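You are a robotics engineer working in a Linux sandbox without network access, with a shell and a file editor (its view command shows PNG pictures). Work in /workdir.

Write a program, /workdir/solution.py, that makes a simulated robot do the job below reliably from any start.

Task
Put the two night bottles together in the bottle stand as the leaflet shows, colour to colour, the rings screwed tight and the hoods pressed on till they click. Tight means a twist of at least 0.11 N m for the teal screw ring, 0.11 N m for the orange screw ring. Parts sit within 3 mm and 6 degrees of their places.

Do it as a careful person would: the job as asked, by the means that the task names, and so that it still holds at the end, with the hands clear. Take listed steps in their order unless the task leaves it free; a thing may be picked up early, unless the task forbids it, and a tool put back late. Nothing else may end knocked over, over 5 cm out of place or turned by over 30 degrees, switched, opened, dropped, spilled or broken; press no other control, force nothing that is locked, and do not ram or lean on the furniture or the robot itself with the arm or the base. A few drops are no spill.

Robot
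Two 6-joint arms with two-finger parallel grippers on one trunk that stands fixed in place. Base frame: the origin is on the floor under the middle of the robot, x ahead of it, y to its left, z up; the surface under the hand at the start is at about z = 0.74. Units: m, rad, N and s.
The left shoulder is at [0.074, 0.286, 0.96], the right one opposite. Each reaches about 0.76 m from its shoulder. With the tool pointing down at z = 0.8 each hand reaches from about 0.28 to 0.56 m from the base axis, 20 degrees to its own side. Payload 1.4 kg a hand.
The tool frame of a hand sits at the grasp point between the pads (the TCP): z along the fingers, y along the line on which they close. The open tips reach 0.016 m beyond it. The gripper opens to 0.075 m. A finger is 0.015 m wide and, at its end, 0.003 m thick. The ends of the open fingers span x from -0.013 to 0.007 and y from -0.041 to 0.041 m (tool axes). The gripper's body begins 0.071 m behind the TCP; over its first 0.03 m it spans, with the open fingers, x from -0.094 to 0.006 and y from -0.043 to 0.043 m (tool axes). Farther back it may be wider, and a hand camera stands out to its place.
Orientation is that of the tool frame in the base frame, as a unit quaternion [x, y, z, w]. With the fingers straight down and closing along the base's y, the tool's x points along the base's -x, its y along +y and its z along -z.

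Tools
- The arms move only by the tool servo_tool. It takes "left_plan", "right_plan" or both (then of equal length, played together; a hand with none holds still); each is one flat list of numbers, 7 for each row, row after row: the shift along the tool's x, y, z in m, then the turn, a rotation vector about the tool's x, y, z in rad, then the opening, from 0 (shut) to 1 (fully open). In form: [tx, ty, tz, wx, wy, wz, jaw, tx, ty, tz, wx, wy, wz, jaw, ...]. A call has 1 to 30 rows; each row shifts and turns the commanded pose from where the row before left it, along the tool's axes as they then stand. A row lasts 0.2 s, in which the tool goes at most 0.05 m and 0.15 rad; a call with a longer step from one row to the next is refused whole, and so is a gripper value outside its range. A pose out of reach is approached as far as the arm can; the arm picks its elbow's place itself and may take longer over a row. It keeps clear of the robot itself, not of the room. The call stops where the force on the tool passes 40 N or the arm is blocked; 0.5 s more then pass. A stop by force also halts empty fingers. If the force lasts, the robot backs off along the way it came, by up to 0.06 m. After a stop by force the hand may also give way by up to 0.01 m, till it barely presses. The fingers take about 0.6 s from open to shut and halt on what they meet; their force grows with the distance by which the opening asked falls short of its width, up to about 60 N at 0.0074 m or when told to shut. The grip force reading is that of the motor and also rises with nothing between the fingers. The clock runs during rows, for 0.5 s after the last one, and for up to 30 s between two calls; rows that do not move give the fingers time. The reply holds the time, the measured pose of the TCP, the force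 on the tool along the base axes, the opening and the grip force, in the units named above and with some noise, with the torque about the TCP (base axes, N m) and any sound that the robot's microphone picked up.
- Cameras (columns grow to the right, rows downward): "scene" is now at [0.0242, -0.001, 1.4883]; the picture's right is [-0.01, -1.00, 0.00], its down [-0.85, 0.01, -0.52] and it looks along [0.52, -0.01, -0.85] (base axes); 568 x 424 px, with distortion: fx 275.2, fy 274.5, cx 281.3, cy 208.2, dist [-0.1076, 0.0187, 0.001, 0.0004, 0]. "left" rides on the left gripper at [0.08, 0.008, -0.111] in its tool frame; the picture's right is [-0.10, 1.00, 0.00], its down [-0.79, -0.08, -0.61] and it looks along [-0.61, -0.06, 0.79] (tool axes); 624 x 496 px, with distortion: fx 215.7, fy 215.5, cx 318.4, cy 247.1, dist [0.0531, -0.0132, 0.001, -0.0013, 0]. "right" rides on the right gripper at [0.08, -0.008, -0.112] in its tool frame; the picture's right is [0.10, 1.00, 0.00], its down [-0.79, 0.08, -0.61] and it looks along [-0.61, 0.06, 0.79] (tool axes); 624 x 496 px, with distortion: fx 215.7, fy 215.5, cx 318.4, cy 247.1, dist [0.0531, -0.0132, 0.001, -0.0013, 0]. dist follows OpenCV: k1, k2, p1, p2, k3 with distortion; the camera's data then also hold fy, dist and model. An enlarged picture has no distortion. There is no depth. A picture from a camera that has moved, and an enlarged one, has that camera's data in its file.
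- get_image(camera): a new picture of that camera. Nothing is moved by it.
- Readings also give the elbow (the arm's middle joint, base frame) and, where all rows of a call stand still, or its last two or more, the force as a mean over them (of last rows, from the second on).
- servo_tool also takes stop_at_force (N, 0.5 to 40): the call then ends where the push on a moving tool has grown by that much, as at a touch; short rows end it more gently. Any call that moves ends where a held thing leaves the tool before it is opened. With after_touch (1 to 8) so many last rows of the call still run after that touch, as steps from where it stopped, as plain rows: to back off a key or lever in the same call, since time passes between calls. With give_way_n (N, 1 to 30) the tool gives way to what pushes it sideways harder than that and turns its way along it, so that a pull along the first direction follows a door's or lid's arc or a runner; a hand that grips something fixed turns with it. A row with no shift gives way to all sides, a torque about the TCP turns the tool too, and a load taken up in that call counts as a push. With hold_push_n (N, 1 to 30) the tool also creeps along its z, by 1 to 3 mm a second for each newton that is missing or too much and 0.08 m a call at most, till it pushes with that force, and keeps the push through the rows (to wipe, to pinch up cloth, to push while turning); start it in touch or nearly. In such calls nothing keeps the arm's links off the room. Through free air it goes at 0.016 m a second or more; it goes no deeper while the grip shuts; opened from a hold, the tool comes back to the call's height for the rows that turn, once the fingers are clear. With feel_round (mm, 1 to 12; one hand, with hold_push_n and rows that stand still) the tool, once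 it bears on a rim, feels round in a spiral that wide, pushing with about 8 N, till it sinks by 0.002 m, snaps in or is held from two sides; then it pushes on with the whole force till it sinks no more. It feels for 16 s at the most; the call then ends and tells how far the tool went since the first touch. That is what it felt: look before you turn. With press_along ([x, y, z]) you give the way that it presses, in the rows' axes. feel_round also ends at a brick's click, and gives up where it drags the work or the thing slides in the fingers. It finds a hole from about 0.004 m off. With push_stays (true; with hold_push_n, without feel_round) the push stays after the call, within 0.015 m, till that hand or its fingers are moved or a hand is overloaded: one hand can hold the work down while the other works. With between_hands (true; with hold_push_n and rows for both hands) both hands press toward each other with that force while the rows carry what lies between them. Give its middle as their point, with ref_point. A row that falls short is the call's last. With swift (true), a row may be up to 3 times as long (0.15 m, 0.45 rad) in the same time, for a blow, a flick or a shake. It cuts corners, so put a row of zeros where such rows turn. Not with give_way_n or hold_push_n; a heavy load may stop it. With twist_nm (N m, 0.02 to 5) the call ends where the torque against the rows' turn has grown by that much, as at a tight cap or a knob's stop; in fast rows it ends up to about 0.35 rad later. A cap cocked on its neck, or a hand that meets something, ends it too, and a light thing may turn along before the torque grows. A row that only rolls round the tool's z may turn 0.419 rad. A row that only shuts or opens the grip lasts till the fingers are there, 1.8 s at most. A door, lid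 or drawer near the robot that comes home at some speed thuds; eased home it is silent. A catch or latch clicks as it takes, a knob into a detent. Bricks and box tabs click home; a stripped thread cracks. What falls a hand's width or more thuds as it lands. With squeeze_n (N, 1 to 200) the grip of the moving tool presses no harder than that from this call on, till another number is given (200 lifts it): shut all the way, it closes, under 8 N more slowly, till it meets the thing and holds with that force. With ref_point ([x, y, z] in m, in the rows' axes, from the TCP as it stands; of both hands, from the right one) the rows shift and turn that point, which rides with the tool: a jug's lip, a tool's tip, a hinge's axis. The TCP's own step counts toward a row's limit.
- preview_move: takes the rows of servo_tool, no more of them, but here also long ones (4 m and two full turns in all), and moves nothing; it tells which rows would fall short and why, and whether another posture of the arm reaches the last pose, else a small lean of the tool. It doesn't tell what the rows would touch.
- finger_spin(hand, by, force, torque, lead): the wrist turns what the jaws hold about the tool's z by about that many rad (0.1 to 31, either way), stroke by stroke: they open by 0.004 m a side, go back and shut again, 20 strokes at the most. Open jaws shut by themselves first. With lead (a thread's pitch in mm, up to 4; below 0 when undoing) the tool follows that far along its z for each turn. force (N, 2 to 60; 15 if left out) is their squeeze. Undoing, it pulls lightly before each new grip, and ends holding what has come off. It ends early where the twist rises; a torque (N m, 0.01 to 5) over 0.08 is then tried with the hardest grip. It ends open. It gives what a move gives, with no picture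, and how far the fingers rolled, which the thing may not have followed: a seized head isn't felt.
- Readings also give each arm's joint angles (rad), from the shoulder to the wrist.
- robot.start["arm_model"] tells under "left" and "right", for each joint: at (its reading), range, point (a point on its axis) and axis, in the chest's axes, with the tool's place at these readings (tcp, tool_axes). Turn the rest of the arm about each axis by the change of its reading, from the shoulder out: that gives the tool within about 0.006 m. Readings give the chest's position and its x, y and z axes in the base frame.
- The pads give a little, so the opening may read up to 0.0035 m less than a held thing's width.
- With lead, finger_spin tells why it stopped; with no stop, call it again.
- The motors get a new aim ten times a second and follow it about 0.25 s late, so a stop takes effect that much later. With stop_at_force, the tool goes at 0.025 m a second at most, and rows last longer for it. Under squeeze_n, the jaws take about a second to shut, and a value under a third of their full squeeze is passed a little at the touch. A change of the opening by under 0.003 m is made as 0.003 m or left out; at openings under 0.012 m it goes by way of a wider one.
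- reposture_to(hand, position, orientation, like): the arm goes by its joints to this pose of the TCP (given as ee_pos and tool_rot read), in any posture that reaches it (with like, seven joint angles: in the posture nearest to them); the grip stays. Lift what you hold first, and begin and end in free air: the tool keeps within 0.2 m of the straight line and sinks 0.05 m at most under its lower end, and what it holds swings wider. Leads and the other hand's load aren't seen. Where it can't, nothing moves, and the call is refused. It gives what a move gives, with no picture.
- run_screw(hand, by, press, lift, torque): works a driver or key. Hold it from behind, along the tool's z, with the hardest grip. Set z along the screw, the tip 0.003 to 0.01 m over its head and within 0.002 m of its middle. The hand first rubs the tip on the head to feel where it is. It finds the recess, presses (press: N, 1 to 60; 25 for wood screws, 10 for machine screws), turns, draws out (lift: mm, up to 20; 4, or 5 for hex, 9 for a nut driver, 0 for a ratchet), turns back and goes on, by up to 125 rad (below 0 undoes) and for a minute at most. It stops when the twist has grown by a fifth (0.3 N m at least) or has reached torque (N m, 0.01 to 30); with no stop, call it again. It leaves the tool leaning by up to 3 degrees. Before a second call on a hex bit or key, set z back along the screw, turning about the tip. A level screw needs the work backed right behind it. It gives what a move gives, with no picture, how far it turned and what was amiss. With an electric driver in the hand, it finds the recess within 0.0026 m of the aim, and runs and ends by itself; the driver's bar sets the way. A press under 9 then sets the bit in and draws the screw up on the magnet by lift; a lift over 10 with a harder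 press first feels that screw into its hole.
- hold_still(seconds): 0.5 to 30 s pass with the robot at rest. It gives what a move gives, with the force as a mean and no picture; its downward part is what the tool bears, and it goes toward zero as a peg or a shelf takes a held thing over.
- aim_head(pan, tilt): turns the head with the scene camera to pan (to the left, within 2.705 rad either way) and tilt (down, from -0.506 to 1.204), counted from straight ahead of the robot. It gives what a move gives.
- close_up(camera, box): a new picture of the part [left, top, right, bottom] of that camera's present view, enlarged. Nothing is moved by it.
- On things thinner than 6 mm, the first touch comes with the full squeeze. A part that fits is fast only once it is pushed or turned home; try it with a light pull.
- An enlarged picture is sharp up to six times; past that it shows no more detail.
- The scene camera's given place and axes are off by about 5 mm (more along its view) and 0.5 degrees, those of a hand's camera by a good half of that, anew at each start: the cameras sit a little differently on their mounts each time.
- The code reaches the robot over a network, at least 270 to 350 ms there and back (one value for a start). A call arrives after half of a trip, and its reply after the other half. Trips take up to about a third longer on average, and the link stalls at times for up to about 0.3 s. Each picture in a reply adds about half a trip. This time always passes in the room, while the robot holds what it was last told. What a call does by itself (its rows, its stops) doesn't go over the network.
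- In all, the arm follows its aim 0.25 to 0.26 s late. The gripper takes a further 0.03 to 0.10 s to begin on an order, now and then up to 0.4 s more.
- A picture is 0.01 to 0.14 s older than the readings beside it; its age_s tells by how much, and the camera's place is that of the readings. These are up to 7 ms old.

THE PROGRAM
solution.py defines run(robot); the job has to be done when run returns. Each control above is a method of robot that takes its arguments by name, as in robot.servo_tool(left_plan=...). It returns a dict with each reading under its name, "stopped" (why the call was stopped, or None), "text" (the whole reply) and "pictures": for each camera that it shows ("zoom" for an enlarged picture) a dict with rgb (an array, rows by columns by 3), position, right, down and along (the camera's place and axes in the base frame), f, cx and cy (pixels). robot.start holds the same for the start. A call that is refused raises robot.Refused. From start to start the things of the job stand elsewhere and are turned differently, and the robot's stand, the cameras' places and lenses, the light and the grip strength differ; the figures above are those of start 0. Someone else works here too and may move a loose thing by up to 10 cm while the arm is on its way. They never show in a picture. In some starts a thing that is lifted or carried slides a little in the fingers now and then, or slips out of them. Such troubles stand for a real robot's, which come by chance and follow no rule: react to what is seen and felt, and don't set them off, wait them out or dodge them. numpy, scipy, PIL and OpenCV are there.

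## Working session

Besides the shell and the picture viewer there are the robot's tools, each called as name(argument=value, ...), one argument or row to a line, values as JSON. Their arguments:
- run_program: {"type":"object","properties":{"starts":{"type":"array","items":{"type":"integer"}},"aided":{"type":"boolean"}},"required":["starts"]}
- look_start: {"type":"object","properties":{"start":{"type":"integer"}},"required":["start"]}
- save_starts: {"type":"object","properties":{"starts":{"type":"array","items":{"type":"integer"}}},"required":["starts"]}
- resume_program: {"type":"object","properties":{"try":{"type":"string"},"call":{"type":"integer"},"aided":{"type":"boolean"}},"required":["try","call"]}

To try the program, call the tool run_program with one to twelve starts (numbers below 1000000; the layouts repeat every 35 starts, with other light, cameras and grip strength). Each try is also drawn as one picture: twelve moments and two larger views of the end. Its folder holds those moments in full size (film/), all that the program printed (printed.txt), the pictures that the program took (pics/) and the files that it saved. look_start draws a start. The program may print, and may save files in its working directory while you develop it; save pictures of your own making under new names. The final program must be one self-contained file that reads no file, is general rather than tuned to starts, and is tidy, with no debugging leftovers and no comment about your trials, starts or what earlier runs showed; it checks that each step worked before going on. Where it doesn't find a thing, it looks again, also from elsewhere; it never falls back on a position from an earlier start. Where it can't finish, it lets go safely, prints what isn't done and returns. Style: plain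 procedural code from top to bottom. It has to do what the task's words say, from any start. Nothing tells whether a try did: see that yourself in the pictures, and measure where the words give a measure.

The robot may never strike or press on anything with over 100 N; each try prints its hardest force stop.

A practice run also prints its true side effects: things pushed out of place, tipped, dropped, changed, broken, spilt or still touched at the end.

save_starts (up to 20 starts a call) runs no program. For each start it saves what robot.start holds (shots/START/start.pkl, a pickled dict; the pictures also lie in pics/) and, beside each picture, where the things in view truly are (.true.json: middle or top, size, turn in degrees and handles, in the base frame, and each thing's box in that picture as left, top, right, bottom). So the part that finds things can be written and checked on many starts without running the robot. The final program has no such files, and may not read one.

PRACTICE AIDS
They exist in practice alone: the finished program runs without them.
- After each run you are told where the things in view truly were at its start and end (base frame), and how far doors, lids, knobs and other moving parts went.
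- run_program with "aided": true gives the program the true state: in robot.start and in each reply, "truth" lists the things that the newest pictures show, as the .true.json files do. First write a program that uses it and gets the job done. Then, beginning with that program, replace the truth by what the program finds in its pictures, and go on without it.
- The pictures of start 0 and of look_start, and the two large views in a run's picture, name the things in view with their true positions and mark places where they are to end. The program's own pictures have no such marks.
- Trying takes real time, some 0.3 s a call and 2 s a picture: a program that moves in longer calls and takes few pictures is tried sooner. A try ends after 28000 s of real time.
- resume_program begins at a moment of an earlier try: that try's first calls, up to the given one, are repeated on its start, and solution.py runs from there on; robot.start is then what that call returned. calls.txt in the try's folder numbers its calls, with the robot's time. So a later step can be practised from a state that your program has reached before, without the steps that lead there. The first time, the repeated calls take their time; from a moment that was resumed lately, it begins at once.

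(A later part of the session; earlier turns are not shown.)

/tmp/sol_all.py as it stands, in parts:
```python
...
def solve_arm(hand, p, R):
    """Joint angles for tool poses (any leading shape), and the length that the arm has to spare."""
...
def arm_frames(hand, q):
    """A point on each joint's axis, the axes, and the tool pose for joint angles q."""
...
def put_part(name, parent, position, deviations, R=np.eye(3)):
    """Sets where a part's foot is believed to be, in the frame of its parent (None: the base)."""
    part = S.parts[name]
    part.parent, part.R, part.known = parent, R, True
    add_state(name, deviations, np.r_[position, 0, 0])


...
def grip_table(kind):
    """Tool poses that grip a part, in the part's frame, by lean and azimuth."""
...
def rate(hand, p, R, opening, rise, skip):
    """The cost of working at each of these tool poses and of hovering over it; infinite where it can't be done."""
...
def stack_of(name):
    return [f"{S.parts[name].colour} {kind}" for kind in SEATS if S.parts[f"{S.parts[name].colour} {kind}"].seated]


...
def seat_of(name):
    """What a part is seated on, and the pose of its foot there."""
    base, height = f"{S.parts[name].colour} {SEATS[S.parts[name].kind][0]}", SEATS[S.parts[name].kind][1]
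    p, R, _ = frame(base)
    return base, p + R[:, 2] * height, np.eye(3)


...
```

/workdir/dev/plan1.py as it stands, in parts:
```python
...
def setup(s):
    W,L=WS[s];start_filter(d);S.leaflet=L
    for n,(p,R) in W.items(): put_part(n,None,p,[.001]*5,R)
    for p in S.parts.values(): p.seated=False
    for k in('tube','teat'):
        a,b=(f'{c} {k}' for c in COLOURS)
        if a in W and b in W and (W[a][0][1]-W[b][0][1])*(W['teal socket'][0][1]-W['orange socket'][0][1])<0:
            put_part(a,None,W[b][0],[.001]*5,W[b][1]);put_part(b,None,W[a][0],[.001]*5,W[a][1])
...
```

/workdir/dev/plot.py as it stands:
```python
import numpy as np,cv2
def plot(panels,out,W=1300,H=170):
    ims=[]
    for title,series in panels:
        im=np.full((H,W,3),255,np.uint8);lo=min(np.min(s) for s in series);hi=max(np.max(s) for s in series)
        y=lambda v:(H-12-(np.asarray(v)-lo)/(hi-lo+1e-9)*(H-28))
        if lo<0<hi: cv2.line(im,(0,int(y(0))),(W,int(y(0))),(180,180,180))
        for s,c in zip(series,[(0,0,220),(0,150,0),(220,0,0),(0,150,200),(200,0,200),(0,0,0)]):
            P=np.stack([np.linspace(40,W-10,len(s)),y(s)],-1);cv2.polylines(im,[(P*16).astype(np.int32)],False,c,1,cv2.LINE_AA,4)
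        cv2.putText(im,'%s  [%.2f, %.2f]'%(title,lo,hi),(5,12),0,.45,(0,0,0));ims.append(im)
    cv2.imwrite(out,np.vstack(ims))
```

```bash
cd /workdir/runs; awk '/CHECKPOINT screw_on/{f=1} f' 024_start4/log.txt | head -150 | cut -c1-230
```

```text
#350 CHECKPOINT screw_on teal ring t 677.8 cpu 33
#350 strokes left [  0.  60. 180.]
#351  travel right [250.0, -500.0, 1000.0] miss [-2.7, -3.1, 3.7] F [-0.6, 0.4, -2.1] T [0.0, -0.05, 0.05] o 0.0749/0.0
#352  travel left [393.2, 110.4, 921.6] miss [-1.0, 1.4, 1.6] F [-3.9, 1.4, -1.1] T [-0.05, 0.0, -0.03] o 0.075/0.0
#353  check left ttea:0.64/1 trin:0.72/1 otea:0.65/1 tbot:0.82/1 tsoc:0.64/1 otub:0.77/0 ohoo:0.76/1 obot:0.94/2 thoo:0.66/1 osoc:0.71/1 tsle:0.73/0 missing []
#354  travel right [450.1, -215.7, 940.0] miss [-1.9, -0.6, -0.2] F [-4.5, 0.5, -0.8] T [-0.08, 0.03, -0.03] o 0.0749/0.0
#355  watch True
#359   appr 12.0 True miss [-0.2, 0.7, 0.4] rot 0.4 F [0.8, -0.1, 1.5] T [0.05, 0.01, -0.07] o 0.075/0.0
#361  look teal ring tsoc:0.88/4 tbot:0.72/2 ttea:0.63/3 trin:0.70/5 | tsoc:0.95/2 tbot:0.66/6 ttea:0.40/1 trin:0.87/4 x [0.0, -0.2, 95.1] [-0.0, 0.0] true [394, 100, 857] t0 est-true [-1.8, 8.8, -0.5]
#365   appr 0 True miss [0.9, -0.5, 0.6] rot 0.6 F [1.5, -0.6, 0.7] T [0.05, 0.03, -0.02] o 0.075/0.1
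#366   rise F [0.5, -0.2, -2.4] T [0.01, -0.02, 0.02] o 0.075/0.0
#370   appr 0 True miss [-0.6, 1.1, -0.4] rot 0.4 F [-0.4, 0.0, 0.4] T [0.01, -0.04, 0.01] o 0.075/0.1
#371   jaws 0 F [-0.7, 0.4, 0.1] T [0.02, 0.02, 0.0] o 0.05/34.9
#372   press [391.3, 106.5, 868.2] F [0.5, 2.2, 15.2] T [0.15, 0.14, -0.04] o 0.05/35.3
#373   unload from [392.6, 108.5, 866.5] F [0.6, -3.3, 16.9] T [-0.1, 0.25, 0.05] o 0.05/34.9
#375   unloaded [393.2, 108.1, 868.5] F [-1.6, 0.6, 1.0] T [0.01, -0.04, 0.03] o 0.05/35.3
#376   jaws 75.0 F [-0.5, -0.2, -0.4] T [0.01, -0.04, 0.0] o 0.075/0.0
#377   rise F [-1.0, 0.3, -2.2] T [-0.01, -0.06, 0.09] o 0.075/0.0
#381  look teal ring tsoc:0.91/1 tbot:0.65/8 ttea:0.70/1 trin:0.67/8 | tsoc:0.94/2 tbot:0.65/16 ttea:0.38/3 trin:0.83/6 x [-0.0, -0.2, 93.2] [-0.0, 0.0] true [393, 99, 855] t0 est-true [-1.8, 9.9, -0.4]
#383   appr 0 True miss [0.3, -0.2, 0.3] rot 0.4 F [5.0, -1.7, -0.2] T [0.01, 0.06, -0.03] o 0.075/0.1
#384   jaws 0 F [4.0, -1.4, 1.4] T [0.03, 0.09, -0.05] o 0.0498/35.5
#385   press [390.4, 107.3, 867.5] F [1.9, 1.4, 15.3] T [0.14, 0.15, -0.04] o 0.0496/36.0
#387   unload from [391.4, 108.4, 865.6] F [-0.8, -3.6, 17.2] T [-0.01, 0.24, 0.06] o 0.0496/35.5
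#388   unloaded [392.1, 108.4, 867.4] F [-4.4, 2.1, 3.4] T [0.06, -0.04, 0.05] o 0.0496/34.7
#389   jaws 75.0 F [-0.6, 0.2, 0.2] T [0.01, 0.05, -0.01] o 0.0745/0.0
#390   rise F [-1.9, 0.9, -1.8] T [-0.01, -0.04, 0.03] o 0.0745/0.0
#394  look teal ring tsoc:0.84/1 tbot:0.71/10 ttea:0.66/0 trin:0.65/9 | tsoc:0.95/3 tbot:0.69/16 ttea:0.44/3 trin:0.82/5 x [-0.0, -0.1, 91.6] [-0.1, 0.1] true [393, 100, 853] t0 est-true [-2.1, 9.0, -0.1]
#395   appr 0 True miss [-1.0, -0.8, 0.3] rot 0.2 F [4.1, -1.7, 0.0] T [0.06, 0.04, -0.03] o 0.0745/0.1
#396   rise F [0.5, 0.4, -2.2] T [-0.01, -0.05, -0.03] o 0.0745/0.1
#401   appr 0 True miss [-1.4, 1.0, 0.5] rot 0.1 F [-2.8, 1.6, 0.1] T [0.03, -0.02, -0.02] o 0.0745/0.1
#402   rise F [0.4, -0.0, -2.3] T [0.02, -0.06, 0.01] o 0.0745/0.0
#407   appr 0 True miss [-0.8, 1.0, 0.4] rot 0.2 F [-4.3, 2.0, -0.3] T [0.02, -0.05, 0.01] o 0.0745/0.0
#408   jaws 0 F [-3.4, 1.7, 0.1] T [0.02, -0.04, 0.05] o 0.0486/35.6
#409   press [390.7, 107.0, 864.3] F [0.4, 2.4, 15.5] T [0.14, 0.01, -0.01] o 0.0486/34.8
#410   TEXT stopped in row 25 (left hand): the torque grew by the amount asked; the commanded pose is now the measured one
#411   press [388.5, 106.4, 864.1] F [1.2, -0.7, 16.3] T [-0.18, 0.27, 0.01] o 0.0486/35.1
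#412   unload from [388.0, 104.6, 864.2] F [2.9, -2.8, 17.1] T [-0.23, 0.44, 0.39] o 0.0486/34.8
#413   unloaded [389.4, 104.5, 865.6] F [-3.8, 3.0, 1.8] T [-0.02, 0.0, 0.05] o 0.0486/35.1
#414   jaws 75.0 F [-0.1, 0.1, 0.1] T [0.01, 0.01, -0.02] o 0.0747/0.0
#415   rise F [-3.2, 2.7, -1.1] T [-0.07, -0.04, 0.06] o 0.0747/0.0
#417  look teal ring tsoc:0.93/1 tbot:0.72/11 ttea:0.63/1 trin:0.74/8 | tsoc:0.91/21 tbot:0.64/1 ttea:0.54/0 trin:0.87/1 x [-0.1, -0.2, 89.6] [-0.1, 0.1] true [393, 99, 852] t0 est-true [-1.9, 9.5, -1.0]
#418   rise F [0.6, -0.3, -2.4] T [-0.03, 0.01, 0.03] o 0.0747/0.1
#418 CHECKPOINT fit_in orange ring t 838.6 cpu 36
#418 pick orange ring right lean 43 az 10 cost 2.2 open 72.3
#420  travel left [250.0, 500.0, 1000.0] miss [-0.3, -1.6, 0.3] F [2.6, 2.5, 1.8] T [0.04, -0.02, -0.04] o 0.0747/0.1
#421  travel right [600.3, -204.0, 874.2] miss [-0.9, -0.6, -2.5] F [-0.0, -0.4, 2.0] T [0.01, 0.08, 0.05] o 0.0718/0.0
#422  check right orin:0.81/1 tsle:0.81/0 missing []
#427   appr 45.0 True miss [0.5, -1.0, -0.1] rot 0.2 F [-1.8, -0.6, 1.7] T [0.02, 0.06, -0.01] o 0.0718/0.0
#428  look orange ring orin:0.77/0 x  [-0.1, -0.1] true [609, -215, 748] t0 est-true [-2.2, 9.1, 0.6]
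#430   appr 22.0 True miss [0.7, 0.5, 0.0] rot 0.3 F [-0.0, 0.3, 2.6] T [-0.01, 0.09, -0.03] o 0.0718/0.0
#431  look orange ring orin:0.78/2 x  [-0.1, -0.0] true [609, -215, 748] t0 est-true [-2.3, 8.0, 0.6]
#434   appr 8.0 True miss [0.2, 0.4, -0.3] rot 0.1 F [0.1, 0.5, 2.3] T [0.02, 0.09, -0.06] o 0.0718/0.1
#439   appr 0 True miss [-0.8, -0.2, -0.5] rot 0.3 F [-2.8, -0.3, 2.3] T [-0.01, 0.03, -0.04] o 0.0718/0.1
#440   jaws 0 F [-2.4, 0.0, 1.9] T [-0.04, 0.07, -0.05] o 0.0498/10.2
#441   rise F [0.1, 0.2, -2.7] T [0.03, -0.1, -0.02] o 0.0498/10.3
#441 CHECKPOINT seat orange ring t 888.3 cpu 36
#442  travel right [488.0, 152.4, 931.8] miss [-2.4, -0.1, -1.4] F [-0.6, -0.8, 1.7] T [-0.01, 0.06, -0.04] o 0.0498/9.6
#443  check right ttea:0.58/0 orin:0.81/0 otea:0.72/0 otub:0.78/0 obot:0.82/2 osoc:0.75/0 tsle:0.70/3 osle:0.68/1 missing []
#444  travel left [366.0, 379.3, 940.0] miss [2.5, -1.7, 0.4] F [0.7, 1.0, 1.0] T [0.07, 0.15, 0.0] o 0.0747/0.2
#445  watch True
#447  look orange ring otea:0.51/1 orin:0.77/1 | osoc:0.95/2 obot:0.65/3 otub:0.94/1 otea:0.83/5 orin:0.75/2 x [12.0, -0.0, 20.8] [0.1, -0.1] true [498, 144, 916] t1 est-true [-2.5, 9.1, 0.5]
#449   appr 49.0 True miss [-1.0, 0.1, 1.1] rot 0.2 F [7.0, 7.1, 1.1] T [-0.04, 0.04, -0.04] o 0.0498/10.4
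#454   appr 23.0 True miss [0.8, 1.7, 3.4] rot 0.2 F [2.5, 3.0, 0.9] T [-0.05, 0.07, -0.05] o 0.0498/10.3
#456  look orange ring obot:0.80/1 otub:0.79/2 otea:0.78/4 orin:0.73/0 | osoc:0.96/4 obot:0.63/4 otub:0.92/1 otea:0.76/2 orin:0.88/1 x [11.6, -0.0, 21.4] [0.2, -0.6] true [495, 145, 876] t0 est-true [-2.3, 9.4, -0.0]
#459   appr 12.0 True miss [0.1, 0.0, 0.8] rot 0.3 F [2.0, 1.9, 1.5] T [-0.05, 0.07, 0.01] o 0.0498/9.8
#463   appr 0 True miss [0.1, -0.3, -0.3] rot 0.4 F [-0.2, -0.5, 2.0] T [-0.04, 0.03, 0.0] o 0.0498/10.2
#465  look orange ring obot:0.61/0 otea:0.35/4 orin:0.69/0 | osoc:0.96/5 obot:0.61/5 orin:0.93/1 x [11.4, -0.0, 21.5] [0.2, -0.4] true [496, 148, 858] t0 est-true [-2.9, 8.8, 0.2]
#465   unload from [489.1, 151.9, 873.2] F [-0.2, -0.5, 2.0] T [-0.04, 0.03, 0.0] o 0.0498/10.2
#465   unloaded [489.1, 151.9, 873.2] F [-0.2, -0.5, 2.0] T [-0.04, 0.03, 0.0] o 0.0498/10.2
#466   jaws 63.3 F [-1.2, -1.3, 1.1] T [-0.04, 0.02, -0.03] o 0.0636/0.0
#467   rise F [0.7, 0.1, -2.2] T [0.04, -0.09, 0.01] o 0.0636/0.1
#469  sits True orange ring obot:0.78/5 otea:0.37/0 orin:0.70/0 | osoc:0.96/3 obot:0.63/6 otea:0.16/0! orin:0.85/1 x [0.0, 0.3, 95.3] [0.2, -0.0] true [495, 148, 857] t0 est-true [-2.2, 9.2, -0.1]
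#469 CHECKPOINT screw_on orange ring t 935.6 cpu 39
#469 strokes left [ 10.  70. 180.]
#471  travel right [250.0, -500.0, 1000.0] miss [5.2, -6.0, 4.7] F [-1.9, 3.2, -2.4] T [0.04, 0.02, -0.04] o 0.0636/0.1
#473  travel left [492.3, 155.9, 922.7] miss [2.2, -0.1, -1.4] F [-6.5, 2.8, -1.7] T [-0.06, 0.07, -0.08] o 0.0747/0.1
#474  check left ttea:0.62/0 trin:0.87/1 otea:0.76/3 orin:0.66/2 tbot:0.83/0 obot:0.86/2 tsoc:0.32/1! osoc:0.69/2 tsle:0.83/2 osle:0.70/2 thoo:0.52/1 missing []
#475  travel right [420.1, -257.1, 940.0] miss [3.9, -0.7, 2.9] F [-0.2, 0.1, 0.4] T [-0.07, 0.08, -0.06] o 0.0747/0.1
#476  watch True
#481   appr 12.0 True miss [-0.2, -0.8, 0.1] rot 0.2 F [3.9, -1.3, 1.0] T [-0.01, 0.04, 0.02] o 0.0747/0.0
#483  look orange ring osoc:0.96/2 obot:0.71/1 otea:0.44/12 orin:0.75/5 | osoc:0.84/4 obot:0.65/4 otea:0.35/3 orin:0.81/0 x [0.3, 0.1, 95.0] [-0.0, 0.0] true [495, 148, 857] t0 est-true [-2.7, 8.9, -0.4]
#487   appr 0 True miss [0.1, 0.3, -0.6] rot 0.1 F [-0.8, 0.2, 1.6] T [-0.03, 0.06, 0.03] o 0.0747/0.0
#488   jaws 0 F [-6.1, 2.4, -0.1] T [-0.02, 0.06, -0.02] o 0.05/34.0
#489   press [492.1, 155.9, 868.6] F [2.1, -0.6, 15.2] T [0.08, 0.21, 0.01] o 0.05/34.7
#490   unload from [493.1, 159.2, 865.6] F [-5.9, 0.3, 14.6] T [-0.07, 0.02, 0.08] o 0.05/35.1
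#492   unloaded [493.8, 159.4, 867.9] F [-6.8, 2.1, 1.9] T [-0.01, -0.05, 0.08] o 0.05/35.2
#493   jaws 75.0 F [-1.6, 0.4, -0.1] T [0.0, -0.01, 0.04] o 0.075/0.0
#494   rise F [-6.0, 2.2, -1.1] T [0.0, -0.04, 0.05] o 0.075/0.1
#498  look orange ring osoc:0.92/1 obot:0.72/1 otea:0.47/12 orin:0.78/8 | osoc:0.88/1 obot:0.63/3 otea:0.39/0 orin:0.80/0 x [0.2, 0.2, 93.2] [-0.1, 0.0] true [495, 148, 855] t0 est-true [-2.8, 9.1, -0.2]
#498   appr 0 True miss [-0.3, 1.3, 0.2] rot 1.1 F [-1.0, -0.0, -1.7] T [0.0, -0.02, -0.07] o 0.075/0.1
#499   rise F [0.6, -0.3, -2.5] T [-0.03, -0.04, -0.04] o 0.075/0.2
#503   appr 0 True miss [-0.8, -0.3, -0.8] rot 0.4 F [3.6, -1.3, 0.9] T [-0.03, 0.05, -0.01] o 0.075/0.2
#504   jaws 0 F [-1.5, 0.6, 0.3] T [-0.04, 0.02, -0.01] o 0.0492/35.3
#505   press [492.0, 156.7, 867.8] F [2.1, -0.6, 14.7] T [0.06, 0.15, -0.01] o 0.0492/35.2
#506   unload from [493.3, 158.8, 864.7] F [0.0, -0.9, 17.0] T [-0.06, 0.12, 0.09] o 0.0486/31.8
#508   unloaded [493.7, 158.5, 867.0] F [-6.7, 1.7, 1.9] T [-0.01, -0.03, 0.04] o 0.0486/32.1
#509   jaws 75.0 F [1.3, -0.7, 1.2] T [0.02, 0.0, -0.02] o 0.0747/0.1
#510   rise F [-6.7, 2.2, -0.8] T [-0.05, -0.01, 0.02] o 0.0747/0.1
#514  look orange ring osoc:0.94/0 obot:0.75/3 otea:0.49/14 orin:0.71/28 | osoc:0.88/1 obot:0.68/4 otea:0.33/0 orin:0.80/3 x [0.3, 0.2, 91.4] [-0.1, 0.0] true [495, 149, 853] t0 est-true [-2.7, 8.1, -0.0]
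#515   appr 0 True miss [0.8, 0.2, 0.3] rot 1.0 F [7.2, -2.7, 0.5] T [-0.04, 0.07, -0.03] o 0.0747/0.1
#516   jaws 0 F [5.9, -2.1, 0.2] T [0.01, 0.05, -0.02] o 0.0496/35.5
#517   press [491.7, 156.3, 863.5] F [2.8, -0.6, 13.6] T [0.05, 0.27, 0.02] o 0.0494/35.1
#518   TEXT stopped in row 27 (left hand): the torque grew by the amount asked; the commanded pose is now the measured one
#519   press [491.6, 155.2, 860.4] F [-1.7, 1.1, 15.7] T [-0.06, 0.32, -0.07] o 0.0488/32.2
#520   unload from [491.8, 154.5, 860.0] F [-4.3, 1.8, 16.2] T [-0.16, 0.19, 0.37] o 0.0488/32.1
#522   unloaded [492.6, 154.7, 862.4] F [-7.0, 2.3, 1.9] T [-0.07, 0.03, 0.04] o 0.0488/31.9
#523   jaws 75.0 F [1.4, -0.3, 0.9] T [0.03, 0.03, -0.02] o 0.0749/0.0
#524   rise F [-5.7, 2.2, -0.7] T [-0.03, 0.0, 0.06] o 0.0749/0.1
#526  look orange ring osoc:0.93/0 obot:0.73/4 otea:0.56/2 orin:0.72/13 | osoc:0.86/5 obot:0.63/2 otea:0.41/0 orin:0.87/0 x [0.2, 0.1, 89.7] [-0.0, 0.0] true [495, 148, 852] t0 est-true [-2.8, 8.8, -0.7]
#527   rise F [-1.4, 0.4, -2.2] T [-0.03, -0.02, 0.03] o 0.0749/0.1
#527 CHECKPOINT fit_in teal hood t 1083.0 cpu 43
#527 pick teal hood left lean 10 az 290 cost 0.6 open 75.0
#528  travel right [250.0, -500.0, 1000.0] miss [5.5, -4.4, 2.8] F [-0.0, -0.3, -1.8] T [0.0, -0.05, 0.05] o 0.0747/0.0
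#530  travel left [276.7, 199.9, 874.9] miss [1.0, 0.4, -0.7] F [1.8, -0.4, 0.7] T [-0.03, 0.05, -0.03] o 0.0749/0.0
#531  check left thoo:0.63/0 otea:0.62/0 orin:0.62/0 tbot:0.82/0 tsoc:0.72/0 obot:0.86/0 osoc:0.77/0 osle:0.74/3 tsle:0.80/1 missing []
#536   appr 45.0 True miss [0.1, 0.3, 0.0] rot 0.1 F [0.0, 0.3, 1.8] T [-0.03, 0.03, 0.01] o 0.0749/0.1
#537  look teal hood thoo:0.66/1 x  [0.0, 0.0] true [279, 193, 767] t0 est-true [-3.5, 7.1, -0.9]
#539   appr 22.0 True miss [-0.2, -1.7, -0.2] rot 0.7 F [-0.4, -0.5, 2.2] T [0.04, 0.04, 0.04] o 0.0749/0.1
#540  look teal hood thoo:0.65/0 x  [0.0, 0.0] true [279, 193, 767] t0 est-true [-3.6, 7.0, -0.9]
#543   appr 8.0 True miss [0.1, -0.0, -0.2] rot 0.2 F [0.1, 0.1, 2.0] T [0.08, 0.01, 0.01] o 0.0749/0.0
#546   appr 0 True miss [0.4, 1.4, -0.2] rot 0.4 F [0.1, 0.8, 2.3] T [-0.03, 0.05, -0.05] o 0.0749/0.0
#547   rise F [0.7, -0.3, -2.9] T [-0.01, -0.05, -0.04] o 0.0749/0.0
#551   appr 0 True miss [0.1, 0.5, -0.0] rot 0.1 F [-0.3, -0.1, 2.2] T [-0.02, 0.07, -0.05] o 0.0749/0.0
#552   jaws 0 F [0.2, -0.2, 0.5] T [-0.03, 0.01, -0.01] o 0.0502/12.6
#553   rise F [-0.4, 1.0, -1.8] T [-0.05, 0.01, -0.03] o 0.0502/12.3
#553 CHECKPOINT seat teal hood t 1139.9 cpu 43
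#554  travel left [389.4, 108.7, 937.6] miss [1.9, 0.3, -2.0] F [-0.1, 0.6, 1.5] T [0.0, 0.07, -0.07] o 0.0502/12.6
#555  check left thoo:0.77/0 trin:0.38/0! otea:0.81/0 orin:0.64/0 tbot:0.63/1 tsoc:0.67/4 obot:0.91/0 osoc:0.65/0 osle:0.82/4 tsle:0.62/0 missing []
#556  travel right [390.2, -222.2, 940.0] miss [4.9, 0.3, 3.4] F [-1.8, 0.7, 0.9] T [-0.07, 0.05, -0.04] o 0.0747/0.0
#557  watch True
#559  look teal hood ttea:0.42/2 trin:0.66/20 thoo:0.54/2 | tsoc:0.86/0 tbot:0.59/6 ttea:0.41/0 trin:0.82/3 thoo:0.78/11 x [4.5, -0.0, 28.8] [-0.1, 2.2] true [390, 101, 938] t0 est-true [-1.0, 8.8, -0.7]
#563   appr 49.0 True miss [-0.4, 0.5, -0.1] rot 0.1 F [3.5, -1.8, 1.1] T [-0.03, 0.09, -0.1] o 0.0502/12.4
#566   appr 27.0 True miss [-0.4, 0.3, 0.2] rot 0.3 F [-0.5, 0.5, 1.7] T [0.04, 0.06, -0.07] o 0.0549/21.1
#568  look teal hood tbot:0.72/0 trin:0.84/0 thoo:0.55/3 | tsoc:0.92/4 tbot:0.61/3 trin:0.82/1 thoo:0.81/4 x [4.0, 0.1, 29.1] [-0.2, 2.1] true [393, 98, 903] t3 est-true [-1.1, 9.6, -0.8]
#572   appr 16.0 True miss [-0.1, -0.4, 2.7] rot 0.2 F [1.6, -1.2, 1.2] T [0.03, 0.05, 0.0] o 0.0549/21.4
#576   appr 0 True miss [0.1, -0.9, 0.1] rot 0.5 F [-0.5, 0.0, 4.0] T [0.08, 0.09, -0.01] o 0.0549/20.4
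#578  look teal hood tsoc:0.91/2 tbot:0.60/8 trin:0.90/1 thoo:0.63/0 | tsoc:0.91/4 tbot:0.60/2 trin:0.98/0 thoo:0.73/3 x [4.5, 0.1, 28.7] [-0.2, 0.5] true [393, 99, 876] t2 est-true [-1.9, 9.7, -0.9]
#579   jaws 0 F [1.7, -1.5, 6.8] T [0.09, 0.17, 0.02] o 0.0547/46.1
#582   TEXT heard: snap
#582   pressed [388.7, 109.8, 874.1] F [0.2, -0.4, 18.4] T [0.16, 0.38, -0.04] o 0.0547/46.5 1
#582   unload from [388.7, 109.8, 874.1] F [0.2, -0.4, 18.4] T [0.16, 0.38, -0.04] o 0.0547/46.5
#583   unloaded [388.9, 109.6, 876.1] F [-3.6, 2.4, 2.6] T [0.01, 0.1, 0.03] o 0.0547/46.0
#584   jaws 69.0 F [-0.4, 0.1, 0.2] T [-0.04, -0.05, -0.02] o 0.0688/0.1
#585   rise F [0.1, -0.7, -2.3] T [-0.01, -0.03, 0.0] o 0.0688/0.0
#587  sits True teal hood tsoc:0.89/3 tbot:0.62/6 thoo:0.54/1 | tsoc:0.92/2 tbot:0.64/2 trin:0.56/0 thoo:0.60/1 x [0.1, -0.0, 93.7] [-0.1, -0.2] true [394, 99, 874] t0 est-true [-2.2, 9.3, -0.3]
#587 CHECKPOINT fit_in orange hood t 1199.1 cpu 47
#587 pick orange hood left lean 20 az 340 cost 0.9 open 75.0
#588  travel right [250.0, -500.0, 1000.0] miss [5.5, -5.6, 2.7] F [-0.3, 0.2, -2.2] T [-0.02, -0.05, 0.04] o 0.0747/0.1
#589  travel left [484.6, -12.5, 875.3] miss [-0.6, -0.5, 6.0] F [7.1, -5.4, 0.2] T [0.03, 0.05, -0.07] o 0.0747/0.0
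#590  check left ohoo:0.70/1 obot:0.94/0 osoc:0.88/1 tsle:0.77/4 osle:0.56/2 missing []
```

```bash
cd /workdir/dev; cat plan1.py; cat stiff0.py stiff1.py; cat mkstates.py; cat det1.py; ls ../shots | tr '\n' ' '; ls ../runs | tr '\n' ' '; du -sh ../runs
```

```text
from load import *
WS=pickle.load(open('/workdir/dev/worlds.pkl','rb'));d=pickle.load(open(f'/workdir/shots/0/start.pkl','rb'))
def setup(s):
    W,L=WS[s];start_filter(d);S.leaflet=L
    for n,(p,R) in W.items(): put_part(n,None,p,[.001]*5,R)
    for p in S.parts.values(): p.seated=False
    for k in('tube','teat'):
        a,b=(f'{c} {k}' for c in COLOURS)
        if a in W and b in W and (W[a][0][1]-W[b][0][1])*(W['teal socket'][0][1]-W['orange socket'][0][1])<0:
            put_part(a,None,W[b][0],[.001]*5,W[b][1]);put_part(b,None,W[a][0],[.001]*5,W[a][1])
if __name__=='__main__':
  for s in map(int,sys.argv[1:]) if sys.argv[1:] else range(35):
    setup(s);t0=time.time();o=[]
    for k,(base,h,depth,_) in SEATS.items():
        for c in COLOURS:
            n=f'{c} {k}';b=f'{c} {base}'
            if not S.parts[n].known: continue
            pl=plan_move(n,frame(n)[:2],(frame(b)[0]+UP*h,np.eye(3)),depth,stack_of(n))
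            o.append(f'{c[0]}{k[:2]}:'+('NONE' if pl is None else '%s%d/%.1f%s'%(pl.hand[0],round(np.degrees(LEANS[pl.grip[0]])),pl.cost,'n' if pl.opening<jaw_widths(k)[0] else '')))
            put_part(n,b,UP*h,[.001]*5);S.parts[n].seated=True
    print(s,'%.0fs'%(time.time()-t0),' '.join(o))
from load import *
def run(robot):
    S.robot=robot;start_filter(robot.start);out=[]
    park('right');a=S.arms['left']
    def rec(tag): out.append((tag,a.command,a.read,S.reply['left_ft_torque'],S.reply.get('left_mean force'),S.reply['time_s']))
    for k,(xy,az,l) in enumerate((((.42,.45),.4,0),((.42,.45),.4,.35),((.42,.45),-.7,.35),((.56,.48),.35,.2),((.56,.48),.35,.63),((.56,.48),1.3,.63))):
        a.jaw=0.1;a.astray=True
        travel('left',np.array([*xy,.80]),tool_axes(az,l));nudge('left',-UP*.03,step=.01)
        for i in range(30):
            nudge('left',-UP*.004,step=.002,rest=3);rec(k)
            if upward_force('left')>22: break
        for j in range(i+1):
            nudge('left',UP*.004,step=.002,rest=3);rec(k)
        nudge('left',UP*.04,step=.01)
    pickle.dump(out,open('fric.pkl','wb'))
from load import *
for s in (6,):
    D=pickle.load(open(f'/workdir/runs/025_start{s}/fric.pkl','rb'))
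    for i,(tag,cmd,read,T,F,t) in enumerate(D):
        if tag not in(0,1,4,5): continue
        qc=solve_arm('left',*cmd)[0];qr=solve_arm('left',*read)[0]
        pts,ax,p,R=arm_frames('left',qr);J=np.hstack([np.cross(ax,p-pts),ax]).T
        tau=J.T@np.r_[F,T];d=(cmd[0]-read[0])*1000
        if F[2]>1.5: print(tag,'e',np.round((qc-qr)[:5]*1000).astype(int),'tau',np.round(tau[:5],1),'dp',np.round(d,1),'F',np.round(F,1),'p',np.round(read[0]*1000,1))
"""world models for all 35 layouts, for offline planner tests"""
from load import *
from truth import things
SV={5:40,7:42,9:44,11:46,16:51,19:54,22:57,26:61,28:63,34:69,12:47,3:38}
out={}
for s in range(35):
    if s in SV:
        d=pickle.load(open(f'/workdir/runs/018_start{SV[s]}/survey.pkl','rb'))
        start_filter(d['start']);note_reply(d['reply']);V=[take_in('scene',p) for p in d['pics']]
        T=d['truth'];S.leaflet=find_leaflet(V[0]);search(V[1:3])
        for v in V[3:]: observe(v,list(S.parts))
        off=np.mean([c-frame(n)[0] for n,c in truth_parts(T).items() if n.split()[1] in('socket',)],0)*[1,1,0]
        W={n:(frame(n)[0]+off,frame(n)[1]) for n in S.parts if S.parts[n].known};L=(S.leaflet[0]+off,S.leaflet[1])
    else:
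        d=pickle.load(open(f'/workdir/shots/{s}/start.pkl','rb'));start_filter(d);v=take_in('scene',d['pictures']['scene'])
        S.leaflet=find_leaflet(v)
        for n,c in truth_parts(things(s)).items(): put_part(n,None,c,[.0005]*5)
        observe(v,list(S.parts));S.leaflet=find_leaflet(aim(v));search([v])
        W={n:frame(n)[:2] for n in S.parts if S.parts[n].known};L=S.leaflet
    out[s]=(W,L)
    if len(W)<14: print(s,'missing',[n for n in S.parts if n not in W])
pickle.dump(out,open('/workdir/dev/worlds.pkl','wb'))
import load
from load import *
def DBG(best,found):
    k=S.parts[best.name].kind
    riv=max([g.score for g in found if g.name==best.name and np.linalg.norm((g.middle-best.middle)[:2])>.02]+[0])
    oth=max([(g.score,g.name) for g in found if g.name!=best.name and (S.parts[g.name].kind!=k or k=='bottle') and np.linalg.norm((g.middle-best.middle)[:2])<.03]+[(0,'')])
    log.append('%s %.2f/%.2f/%.2f t%d'%(best.name[0]+best.name.split()[1][:3],best.score,riv,oth[0],np.degrees(best.tilt)))
load.DBG=DBG
def DBG2(found):
    b=max(found,key=lambda f:f[0]);log.append('holder %.2f/%.2f'%(b[0],max([0]+[f[0] for f in found[1:] if np.linalg.norm(f[1]-b[1])>.04])))
load.DBG2=DBG2
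_m=load.merit
def merit2(g):
    m=_m(g);ml.append('t%d %.2f %.2f'%(np.degrees(g.tilt),g.score,m));return m
load.merit=merit2
for s in map(int,sys.argv[1:]):
    d=pickle.load(open(f'/workdir/runs/018_start{s}/survey.pkl','rb'));log=[];ml=[]
    start_filter(d['start']);note_reply(d['reply']);t0=time.time()
    V=[take_in('scene',p) for p in d['pics']]
    S.leaflet=find_leaflet(V[0]);t1=time.time()
    search(V[1:3])
    print(s,'%.1f %.1f s'%(t1-t0,time.time()-t1),' | '.join(l for l in log if float(l.split()[1][:4])<.88  or 't0' not in l))
    errs=[]
    for n,p in S.parts.items():
        if not p.known: print('  MISSING',n);continue
        c=frame(n)[0]+frame(n)[1][:,2]*SHAPES[p.kind].height/2
        T=[np.linalg.norm(c[:2]-t['centre'][:2]) for t in d['truth'] if p.kind in t['name'] and (p.kind in('tube','teat') or p.colour in t['name'] or not any(k in t['name'] for k in COLOURS))]
        if T: errs.append(round(min(T)*1000))
    print('   err',max(errs),ml)
    ims=[]
    for v in V:
        f={n:x for n in S.parts if S.parts[n].known and (x:=fit_part(v,n))}
        im=draw(v,f);cv2.polylines(im,[project(v,leaflet_corners()).astype(np.int32)],True,(255,0,255));ims.append(im[:421])
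    cv2.imwrite(f'/workdir/v/det{s}.png',np.hstack(ims[:3]))
    if len(ims)>3: cv2.imwrite(f'/workdir/v/detz{s}.png',ims[3])
0 1 10 11 12 13 14 15 16 17 18 19 2 20 21 22 23 24 25 26 27 28 29 3 30 31 32 33 34 4 5 6 7 8 9 002_start1 004_start0 005_start0 006_start0 006_start33 007_start0 007_start1 007_start2 007_start4 007_start5 007_start6 008_start29 009_start29 010_start29 011_start29 012_start29 013_start29 014_start29 015_start29 016_start29 017_start29 018_start38 018_start40 018_start42 018_start44 018_start46 018_start47 018_start51 018_start54 018_start57 018_start61 018_start63 018_start69 019_start23 019_start6 020_start23 020_start6 021_start23 021_start6 022_start1 022_start2 022_start23 022_start6 023_start6 024_start1 024_start2 024_start3 024_start4 025_start41 025_start6 1.9G	../runs
```

```bash
cd /workdir/dev; df -h /workdir | tail -1; cat > scr1.py <<'E'
from plan1 import *
for s in range(35):
    setup(s)
    for k in ('bottle','tube','teat','ring'):
        for c in COLOURS:
            n=f'{c} {k}';put_part(n,f'{c} {SEATS[k][0]}',UP*SEATS[k][1],[.001]*5);S.parts[n].seated=True
    o=[]
    for c in COLOURS:
        n=f'{c} ring';foot=seat_of(n)[1];r=[]
        for li in (2,3,4,5,6,7):
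            best=(0,'')
            for hand in SIDE:
                p,R=grip_table('ring');p=foot+p[li];R=R[li]
                cost=rate(hand,p,R,OPEN,np.full(36,0.03),stack_of(n));ok=np.isfinite(cost)
                run_=max(next((j for j in range(36) if not ok[(i+j)%36]),36) for i in range(36))
                best=max(best,(max(run_-1,0)*10,hand[0]))
            r.append('%s%d'%best[::-1])
        o.append('%s %s: %s'%(c[0],np.round(foot[:2],2),' '.join('%5s'%x for x in r)))
    print(s,' | '.join(o))
E
python3 scr1.py
```

```text
/dev/vda        252G  3.6G   78G   5% /
0 t [0.39 0.08]:  l230  l230  l210  l210  l190  l190 | o [ 0.36 -0.03]:  r240  r220  r220  r200  r190  r180
1 t [0.32 0.09]:  l240  r230  l220  l200   r90   r90 | o [0.42 0.04]:  l230  l230  l210  l190  l170  l170
2 t [0.51 0.16]:   l40  l220  l180  l170  l170  l160 | o [0.51 0.04]:    r0    r0  l100  l140  l140  l140
3 t [ 0.33 -0.08]:  r240  l230  r220  r200   r90   l90 | o [ 0.43 -0.04]:   r70  r230  r210  r190  r170  r170
4 t [0.39 0.1 ]:  l240  l220  l220  l200  l200  l180 | o [0.49 0.15]:   l60  l220  l200  l180  l170  l160
5 t [ 0.35 -0.05]:  r240  r220  r220  r200  r120  r100 | o [ 0.46 -0.03]:   r30  r180  r170  r170  r160  r160
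6 t [ 0.33 -0.12]:  r230  r230  r210  r210   r90   l90 | o [ 0.33 -0.  ]:  r240  r220  r220  r200  r100   r90
7 t [0.43 0.2 ]:  l230  l230  l210  l210  l190  l190 | o [0.41 0.09]:  l240  l220  l220  l200  l190  l180
8 t [ 0.36 -0.11]:  r240  r230  r210  r200  r190  r180 | o [ 0.4 -0. ]:   r80  r220  r200  r180  r180  r170
9 t [0.33 0.05]:  r230  l230  r210  l210  r100   r90 | o [0.44 0.06]:   l80  l220  l200  l180  l180  l170
10 t [0.38 0.04]:  l240  r230  l220  l200  l180  l180 | o [0.27 0.05]:  r240  r220  r220  r200   r80   r80
11 t [0.33 0.1 ]:  l230  l230  l210  l210   r90   r90 | o [0.44 0.12]:  l230  l230  l210  l210  l190  l170
12 t [0.36 0.02]:  r230  r230  r210  l210  l190  l180 | o [0.47 0.02]:   l10    r0  l150  l150  l150  l150
13 t [ 0.45 -0.12]:  r230  r230  r210  r190  r190  r170 | o [ 0.34 -0.12]:  r240  r230  r210  r200  r100   l90
14 t [0.3  0.06]:  r230  r230  r210  l210   r90   r80 | o [ 0.39 -0.01]:  r230  l230  r210  r190  r180  r170
15 t [0.52 0.15]:   l30  l180  l170  l160  l160  l160 | o [0.52 0.04]:    r0    r0   l80  l120  l140  l140
16 t [ 0.44 -0.03]:   r50  r230  r190  r170  r170  r170 | o [ 0.54 -0.05]:    r0    r0    r0   r90  r120  r130
17 t [0.52 0.1 ]:    r0    r0  l130  l150  l150  l150 | o [ 0.53 -0.01]:    r0    r0    r0   r90  r120  r120
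18 t [0.43 0.03]:   l70  l230  l190  l190  l170  l170 | o [ 0.33 -0.03]:  l240  r230  l220  r210  r100  r100
19 t [ 0.41 -0.04]:  r230  r230  r210  r190  r190  r170 | o [0.39 0.07]:  l230  l230  l210  l210  l190  l190
20 t [0.42 0.18]:  l240  l220  l220  l200  l200  l180 | o [0.31 0.18]:  l240  l230  l210  l200   r60   r70
21 t [0.31 0.04]:  r230  r230  r210  l210   r90   r80 | o [ 0.31 -0.07]:  r240  r230  r210  r200   r80   l80
22 t [0.46 0.06]:   l50  l220  l180  l180  l160  l160 | o [0.35 0.06]:  l240  r220  l220  l200  r120  r100
23 t [0.46 0.11]:   l90  l230  l210  l190  l170  l170 | o [ 0.46 -0.01]:   r10    r0  r150  r150  r150  r150
24 t [0.46 0.01]:   l10    r0  l150  r150  r150  r150 | o [ 0.46 -0.11]:   r90  r230  r210  r190  r170  r170
25 t [0.3  0.09]:  l240  r220  l220  l200   r80   r80 | o [0.36 0.18]:  l240  l220  l220  l200  l190  l180
26 t [0.51 0.16]:   l40  l220  l180  l170  l160  l160 | o [0.51 0.04]:    r0    r0  l100  l140  l140  l140
27 t [ 0.42 -0.09]:  r240  r220  r220  r200  r180  r180 | o [ 0.31 -0.09]:  r240  r220  r220  r200   l80   l80
28 t [0.26 0.07]:  l240  r220  r220  r200   r70   r70 | o [0.35 0.13]:  l240  l220  l220  l200  l200  r110
29 t [0.36 0.03]:  l230  r220  l220  l210  l190  l180 | o [0.47 0.04]:   l20  l160  l160  l160  l160  l160
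30 t [0.51 0.06]:    r0    r0  l120  l140  l140  l140 | o [ 0.51 -0.06]:    r0    r0  r120  r140  r140  r140
31 t [0.46 0.16]:  l240  l220  l220  l200  l180  l180 | o [0.46 0.04]:   l40  l210  l180  l170  l160  l160
32 t [0.46 0.21]:  l230  l230  l210  l210  l190  l180 | o [0.46 0.09]:   l80  l230  l200  l190  l170  l170
33 t [0.36 0.06]:  l240  r220  l220  l200  l200  l180 | o [0.48 0.06]:   l30  l180  l160  l160  l160  l160
34 t [0.44 0.12]:  l230  l230  l210  l210  l190  l180 | o [0.44 0.01]:   l30  l190  l170  l170  r160  r160
```

```bash
cd /workdir/dev; python3 stiff1.py | cut -c1-170 | head -90; grep -n -A14 "#51[0-9] strokes\|#511" ../runs/024_start2/log.txt | cut -c1-200 | head -60
```

```text
0 e [-1  9 -4 -3 -5] tau [-0.1 -0.6 -0.   0.3  0.1] dp [ 0.5 -0.8 -3. ] F [-0.8 -0.   2. ] p [419.5 450.8 769. ]
0 e [-1  8 -5  0 -4] tau [-0.1 -0.7 -0.2  0.2  0. ] dp [ 0.6 -0.4 -2. ] F [-0.5  0.1  2.1] p [419.4 450.4 764. ]
0 e [ -1   9 -10   2  -4] tau [-0.  -0.   0.8  0.8  0. ] dp [ 1.7 -0.1 -1.5] F [-2.5 -0.9  1.7] p [418.3 450.1 759.5]
0 e [-1 10 -5 -2 -4] tau [-0.1 -0.6 -0.   0.3  0. ] dp [ 0.5 -0.3 -3. ] F [-1.  -0.1  2.1] p [419.5 450.3 757. ]
0 e [ -2  13  -2 -12  -4] tau [-0.3 -2.   0.4  1.5  0.2] dp [ 1.1 -0.1 -5. ] F [-4.5 -1.1  8. ] p [418.9 450.1 755. ]
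0 e [ -2  20   1 -23  -5] tau [-0.  -4.9 -2.1  0.8  0.1] dp [ 1.3  0.1 -8.4] F [-0.5 -0.  13.8] p [418.7 449.9 754.4]
0 e [ -3  23   9 -38  -7] tau [-0.3 -6.8 -2.7  1.2  0.2] dp [  1.1   0.1 -11.7] F [-1.8  0.3 19.1] p [418.9 449.9 753.7]
0 e [ -2  29  10 -50  -6] tau [-0.3 -9.7 -4.5  1.1  0.1] dp [  2.    0.3 -14.6] F [ 0.1  0.8 26. ] p [418.  449.7 752.6]
0 e [ -2  24   7 -37  -7] tau [-0.1 -8.5 -4.8  0.2  0.1] dp [  1.6  -0.3 -11.7] F [ 3.2  1.8 21.2] p [418.4 450.3 753.7]
0 e [ -2  19   2 -24  -7] tau [-0.1 -6.3 -4.1 -0.4  0. ] dp [ 1.2 -0.2 -8.5] F [ 4.1  2.1 14.8] p [418.8 450.2 754.5]
0 e [ -2  10   3 -16  -7] tau [-0.2 -3.9 -2.7 -0.4  0.1] dp [ 0.8 -0.4 -5.1] F [2.9 1.9 8.9] p [419.2 450.4 755.1]
0 e [-1  5 -1 -5 -6] tau [ 0.  -1.  -0.4  0.1  0. ] dp [ 0.9 -0.7 -2. ] F [-0.   0.1  2.6] p [419.1 450.7 756. ]
1 e [  2   5   3 -11  -3] tau [ 0.1 -0.8 -0.4  0.  -0. ] dp [ 0.7 -1.  -2.2] F [-0.1 -0.4  2.3] p [419.3 451.  768.2]
1 e [ 1  7 -3 -7 -3] tau [ 0.2 -0.9 -0.6 -0.1 -0.1] dp [ 1.6 -0.2 -1.7] F [ 0.3 -0.3  2.5] p [418.4 450.2 763.7]
1 e [ 2  3 -1 -7 -3] tau [ 0.1 -0.3  0.5  0.5 -0. ] dp [ 1.8 -0.6 -0.8] F [-1.7 -1.   2. ] p [418.2 450.6 758.8]
1 e [  1   7   2 -14  -1] tau [-0.2 -1.5  0.3  0.7  0.1] dp [ 1.4 -0.3 -2.4] F [-3.9 -1.2  6.3] p [418.6 450.3 756.4]
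1 e [  1  13   5 -28  -2] tau [-0.1 -5.8 -1.2  1.   0.1] dp [ 1.9 -0.3 -5. ] F [-6.9 -2.4 19.9] p [418.1 450.3 755. ]
1 e [  0  23   7 -40  -2] tau [-0.1 -9.5 -3.4  0.6  0. ] dp [ 2.1  0.3 -8.2] F [-6.6 -2.5 30. ] p [417.9 449.7 754.2]
1 e [  0  15   3 -25  -2] tau [-0.1 -6.6 -3.2 -0.1  0.1] dp [ 1.8  0.2 -5.1] F [-2.1 -0.5 19.6] p [418.2 449.8 755.1]
1 e [  0   7   0 -13  -1] tau [-0.1 -3.8 -2.2 -0.4  0. ] dp [ 1.5  0.1 -2.3] F [-0.1  0.1 10.6] p [418.5 449.9 756.3]
4 e [  1   0   6 -13   2] tau [-0.  -0.3  0.7  0.6 -0. ] dp [ 0.6  0.1 -0.6] F [-3.2 -1.1  2. ] p [559.4 479.9 766.6]
4 e [  1   5   3 -12   3] tau [-0.2 -1.2 -0.6 -0.1  0.1] dp [ 0.8 -0.2 -2. ] F [-0.4  0.2  2.7] p [559.2 480.2 764. ]
4 e [  1   6   2 -12   3] tau [-0.1 -1.1 -0.7 -0.2  0. ] dp [ 0.9  0.  -2.4] F [-0.2  0.3  2.4] p [559.1 480.  760.4]
4 e [  0   8   0 -17   2] tau [-0.2 -1.7  0.5  0.8  0. ] dp [ 1.9  0.7 -2.4] F [-5.7 -1.6  5.9] p [558.1 479.3 756.4]
4 e [  1  14   2 -25   2] tau [-0.2 -4.   0.   0.9  0. ] dp [ 1.9  0.2 -5.3] F [-9.1 -2.8 11.7] p [558.1 479.8 755.3]
4 e [  1  19   8 -41   3] tau [-0.2 -7.7 -0.8  1.2 -0.1] dp [ 1.9  0.7 -8. ] F [-14.4  -4.6  21.2] p [558.1 479.3 754. ]
4 e [  2  28   5 -46   4] tau [ -0.3 -10.9  -3.3   0.2  -0. ] dp [  2.5   0.4 -10.9] F [-12.   -3.7  27. ] p [557.5 479.6 752.9]
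4 e [ -1  20   6 -40   0] tau [-0.5 -8.7 -1.9  0.6  0.1] dp [ 1.8  1.3 -8. ] F [-12.8  -3.2  22.4] p [558.2 478.7 754. ]
4 e [  0  12   7 -32   1] tau [-0.2 -6.  -0.6  0.9 -0. ] dp [ 1.7  0.7 -5.1] F [-11.4  -3.6  16.5] p [558.3 479.3 755.1]
4 e [  1   4   9 -26   3] tau [-0.  -4.7 -2.2 -0.4 -0. ] dp [ 1.6  0.3 -2.2] F [-2.4 -0.6 10.4] p [558.4 479.7 756.2]
4 e [  1  -2   7 -16   1] tau [-0.2 -1.9 -1.2 -0.4  0.1] dp [1.3 0.2 0.6] F [-0.2  0.4  3.8] p [558.7 479.8 757.4]
5 e [ 1  8 -3 -3 10] tau [ 0.  -0.9 -0.3  0.1  0. ] dp [ 0.3  0.8 -2.3] F [-0.6 -0.3  2.1] p [559.7 479.2 768.3]
5 e [ 0  5 -1 -5 10] tau [-0.2 -0.6  0.1  0.3  0.1] dp [ 0.3  1.8 -1.3] F [-1.5 -0.1  1.8] p [559.7 478.2 763.3]
5 e [ 1  7  1 -6 10] tau [-0.1 -0.9 -0.4  0.1  0.1] dp [-0.2  0.7 -2.8] F [-0.4  0.   2.1] p [560.2 479.3 760.8]
5 e [ 0  7 -1 -4  5] tau [ 0.2 -2.1 -1.  -0.   0.1] dp [ 0.   0.9 -2.7] F [-0.6 -0.7  4.5] p [560.  479.1 756.7]
5 e [-1 14 -4 -9 -7] tau [ 0.7 -4.  -1.9 -0.2  0.2] dp [ 0.8 -0.4 -6. ] F [-0.8 -1.6  8.3] p [559.2 480.4 756. ]
5 e [ -3  18   2 -20 -13] tau [ 0.6 -5.1 -0.7  1.3  0.5] dp [ 0.8 -0.4 -9.2] F [-8.6 -4.2 13.5] p [559.2 480.4 755.2]
5 e [ -4  22   4 -30 -21] tau [ 1.6 -8.2 -2.5  1.   0.5] dp [  1.4  -0.9 -11.8] F [-7.6 -6.1 19.8] p [558.6 480.9 753.8]
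5 e [ -8  25  11 -42 -28] tau [  2.3 -10.3  -3.3   1.    0.6] dp [  1.1  -0.6 -14.9] F [-8.9 -7.8 24.5] p [558.9 480.6 752.9]
5 e [ -7  22   3 -26 -30] tau [ 2.9 -9.1 -4.1 -0.1  0.2] dp [  1.2  -1.  -12.1] F [-2.9 -6.8 19.7] p [558.8 481.  754.1]
5 e [ -6  15   3 -18 -26] tau [ 2.2 -6.9 -3.1 -0.1  0.1] dp [ 0.8 -1.2 -9. ] F [-2.4 -5.4 14.8] p [559.2 481.2 755. ]
5 e [ -5  10   2 -11 -22] tau [ 1.6 -4.7 -1.8  0.2  0.1] dp [ 0.5 -1.  -6.1] F [-2.8 -4.3 10.6] p [559.5 481.  756.1]
5 e [ -2   7  -5   2 -11] tau [ 1.7 -3.7 -2.6 -0.9 -0.2] dp [ 0.7 -1.1 -2.9] F [ 2.9 -2.4  6.3] p [559.3 481.1 756.9]
325:#511  sits True orange ring osoc:0.91/1 obot:0.54/4 otea:0.63/5 orin:0.73/3 | osoc:0.92/2 obot:0.56/7 otea:0.40/0 orin:0.80/1 x [-0.2, 0.9, 95.0] [-0.1, 0.4] true [509, 43, 857] t0 est-true [-0.4,
326:#511 CHECKPOINT screw_on orange ring t 1034.4 cpu 38
327:#511 strokes left [ 36.  30. 120.]
328-#512  travel right [250.0, -500.0, 1000.0] miss [-8.0, -2.4, -1.3] F [2.9, -2.7, 1.8] T [0.04, -0.04, 0.04] o 0.0747/0.1
329-#513  travel left [503.8, 42.3, 922.1] miss [-0.6, 3.5, 1.8] F [6.4, -5.2, 0.9] T [-0.08, 0.06, -0.06] o 0.0749/0.1
330-#514  check left otea:0.61/2 orin:0.62/8 ttea:0.65/0 trin:0.61/4 obot:0.73/0 osoc:0.74/1 tbot:0.70/2 tsoc:0.72/4 tsle:0.66/1 osle:0.73/0 thoo:0.48/5 missing []
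331-#515  travel right [451.5, -279.4, 940.0] miss [-1.7, -2.1, 0.4] F [-2.6, 0.8, -0.4] T [-0.04, 0.1, -0.03] o 0.0747/0.0
332-#516  watch True
333-#521   appr 12.0 True miss [0.2, 0.3, -0.7] rot 0.2 F [-0.4, 0.7, 1.6] T [0.02, 0.02, -0.04] o 0.0749/0.2
334-#523  look orange ring obot:0.56/0 otea:0.38/2 orin:0.72/5 | osoc:0.94/3 obot:0.52/2 orin:0.86/3 x [-0.1, 0.4, 94.5] [-0.0, 0.0] true [509, 43, 857] t0 est-true [0.1, 2.9, -1.5]
335-#529   appr 0 True miss [-0.4, 0.1, 0.7] rot 0.2 F [-2.8, 2.5, 0.5] T [0.03, -0.01, 0.08] o 0.0749/0.1
336-#530   jaws 0 F [-2.8, 2.1, 0.8] T [-0.03, -0.01, 0.01] o 0.0496/39.4
337-#531   press [512.1, 46.1, 866.3] F [-1.3, -1.3, 14.0] T [0.17, 0.04, 0.0] o 0.0492/38.7
338-#532   TEXT stopped in row 16 (left hand): the torque grew by the amount asked; the commanded pose is now the measured one
339-#533   press [538.8, 16.6, 858.6] F [-2.4, 1.4, 12.1] T [0.09, 0.35, 0.1] o 0.0486/35.1
340-#534   unload from [547.0, 9.9, 855.7] F [-5.6, 1.6, 17.8] T [-0.16, 0.25, 0.26] o 0.0486/35.0
341-#535   unloaded [541.3, 12.4, 849.8] F [-2.3, -2.5, 2.9] T [-0.16, -0.02, 0.06] o 0.0486/34.8
```

```bash
cd /workdir/dev; cat > stiff2.py <<'E'
from load import *
from plot import plot
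for s in (6,41):
    D=pickle.load(open(f'/workdir/runs/025_start{s}/fric.pkl','rb'));E=[];Tq=[];dq=[];prev=None
    for i,(tag,cmd,read,T,F,t) in enumerate(D):
        qc=solve_arm('left',*cmd)[0];qr=solve_arm('left',*read)[0]
        pts,ax,p,R=arm_frames('left',qr);J=np.hstack([np.cross(ax,p-pts),ax]).T
        tau=J.T@np.r_[F,T]
        if prev is not None and F[2]>5: E.append(qc-qr);Tq.append(tau);dq.append(qr-prev)
        prev=qr
    E,Tq,dq=map(np.array,(E,Tq,dq))
    for j in range(5):
        A=np.c_[-E[:,j],np.tanh(dq[:,j]/.0007),np.ones(len(E))];c,*_=np.linalg.lstsq(A,Tq[:,j],rcond=None)
        print(s,j,'K,fric,bias',c,'res',np.std(Tq[:,j]-A@c).round(2),'range e',(np.ptp(E[:,j])*1000).round())
E
python3 stiff2.py
```

```text
6 0 K,fric,bias [288.2057  -0.2254  -0.0512] res 0.46 range e 9.0
6 1 K,fric,bias [232.1016   0.2989  -2.1267] res 1.4 range e 45.0
6 2 K,fric,bias [-56.9696  -0.2444  -2.625 ] res 1.41 range e 40.0
6 3 K,fric,bias [29.6552  0.088  -0.4609] res 0.67 range e 51.0
6 4 K,fric,bias [8.0336 0.0864 0.0417] res 0.1 range e 38.0
41 0 K,fric,bias [341.9916  -0.192    0.0871] res 0.31 range e 8.0
41 1 K,fric,bias [225.4992   0.2877  -1.8738] res 1.59 range e 44.0
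41 2 K,fric,bias [-14.5001  -0.1582  -2.2393] res 1.62 range e 39.0
41 3 K,fric,bias [6.6592 0.1785 0.3947] res 0.66 range e 48.0
41 4 K,fric,bias [9.0987 0.0642 0.0222] res 0.12 range e 32.0
```

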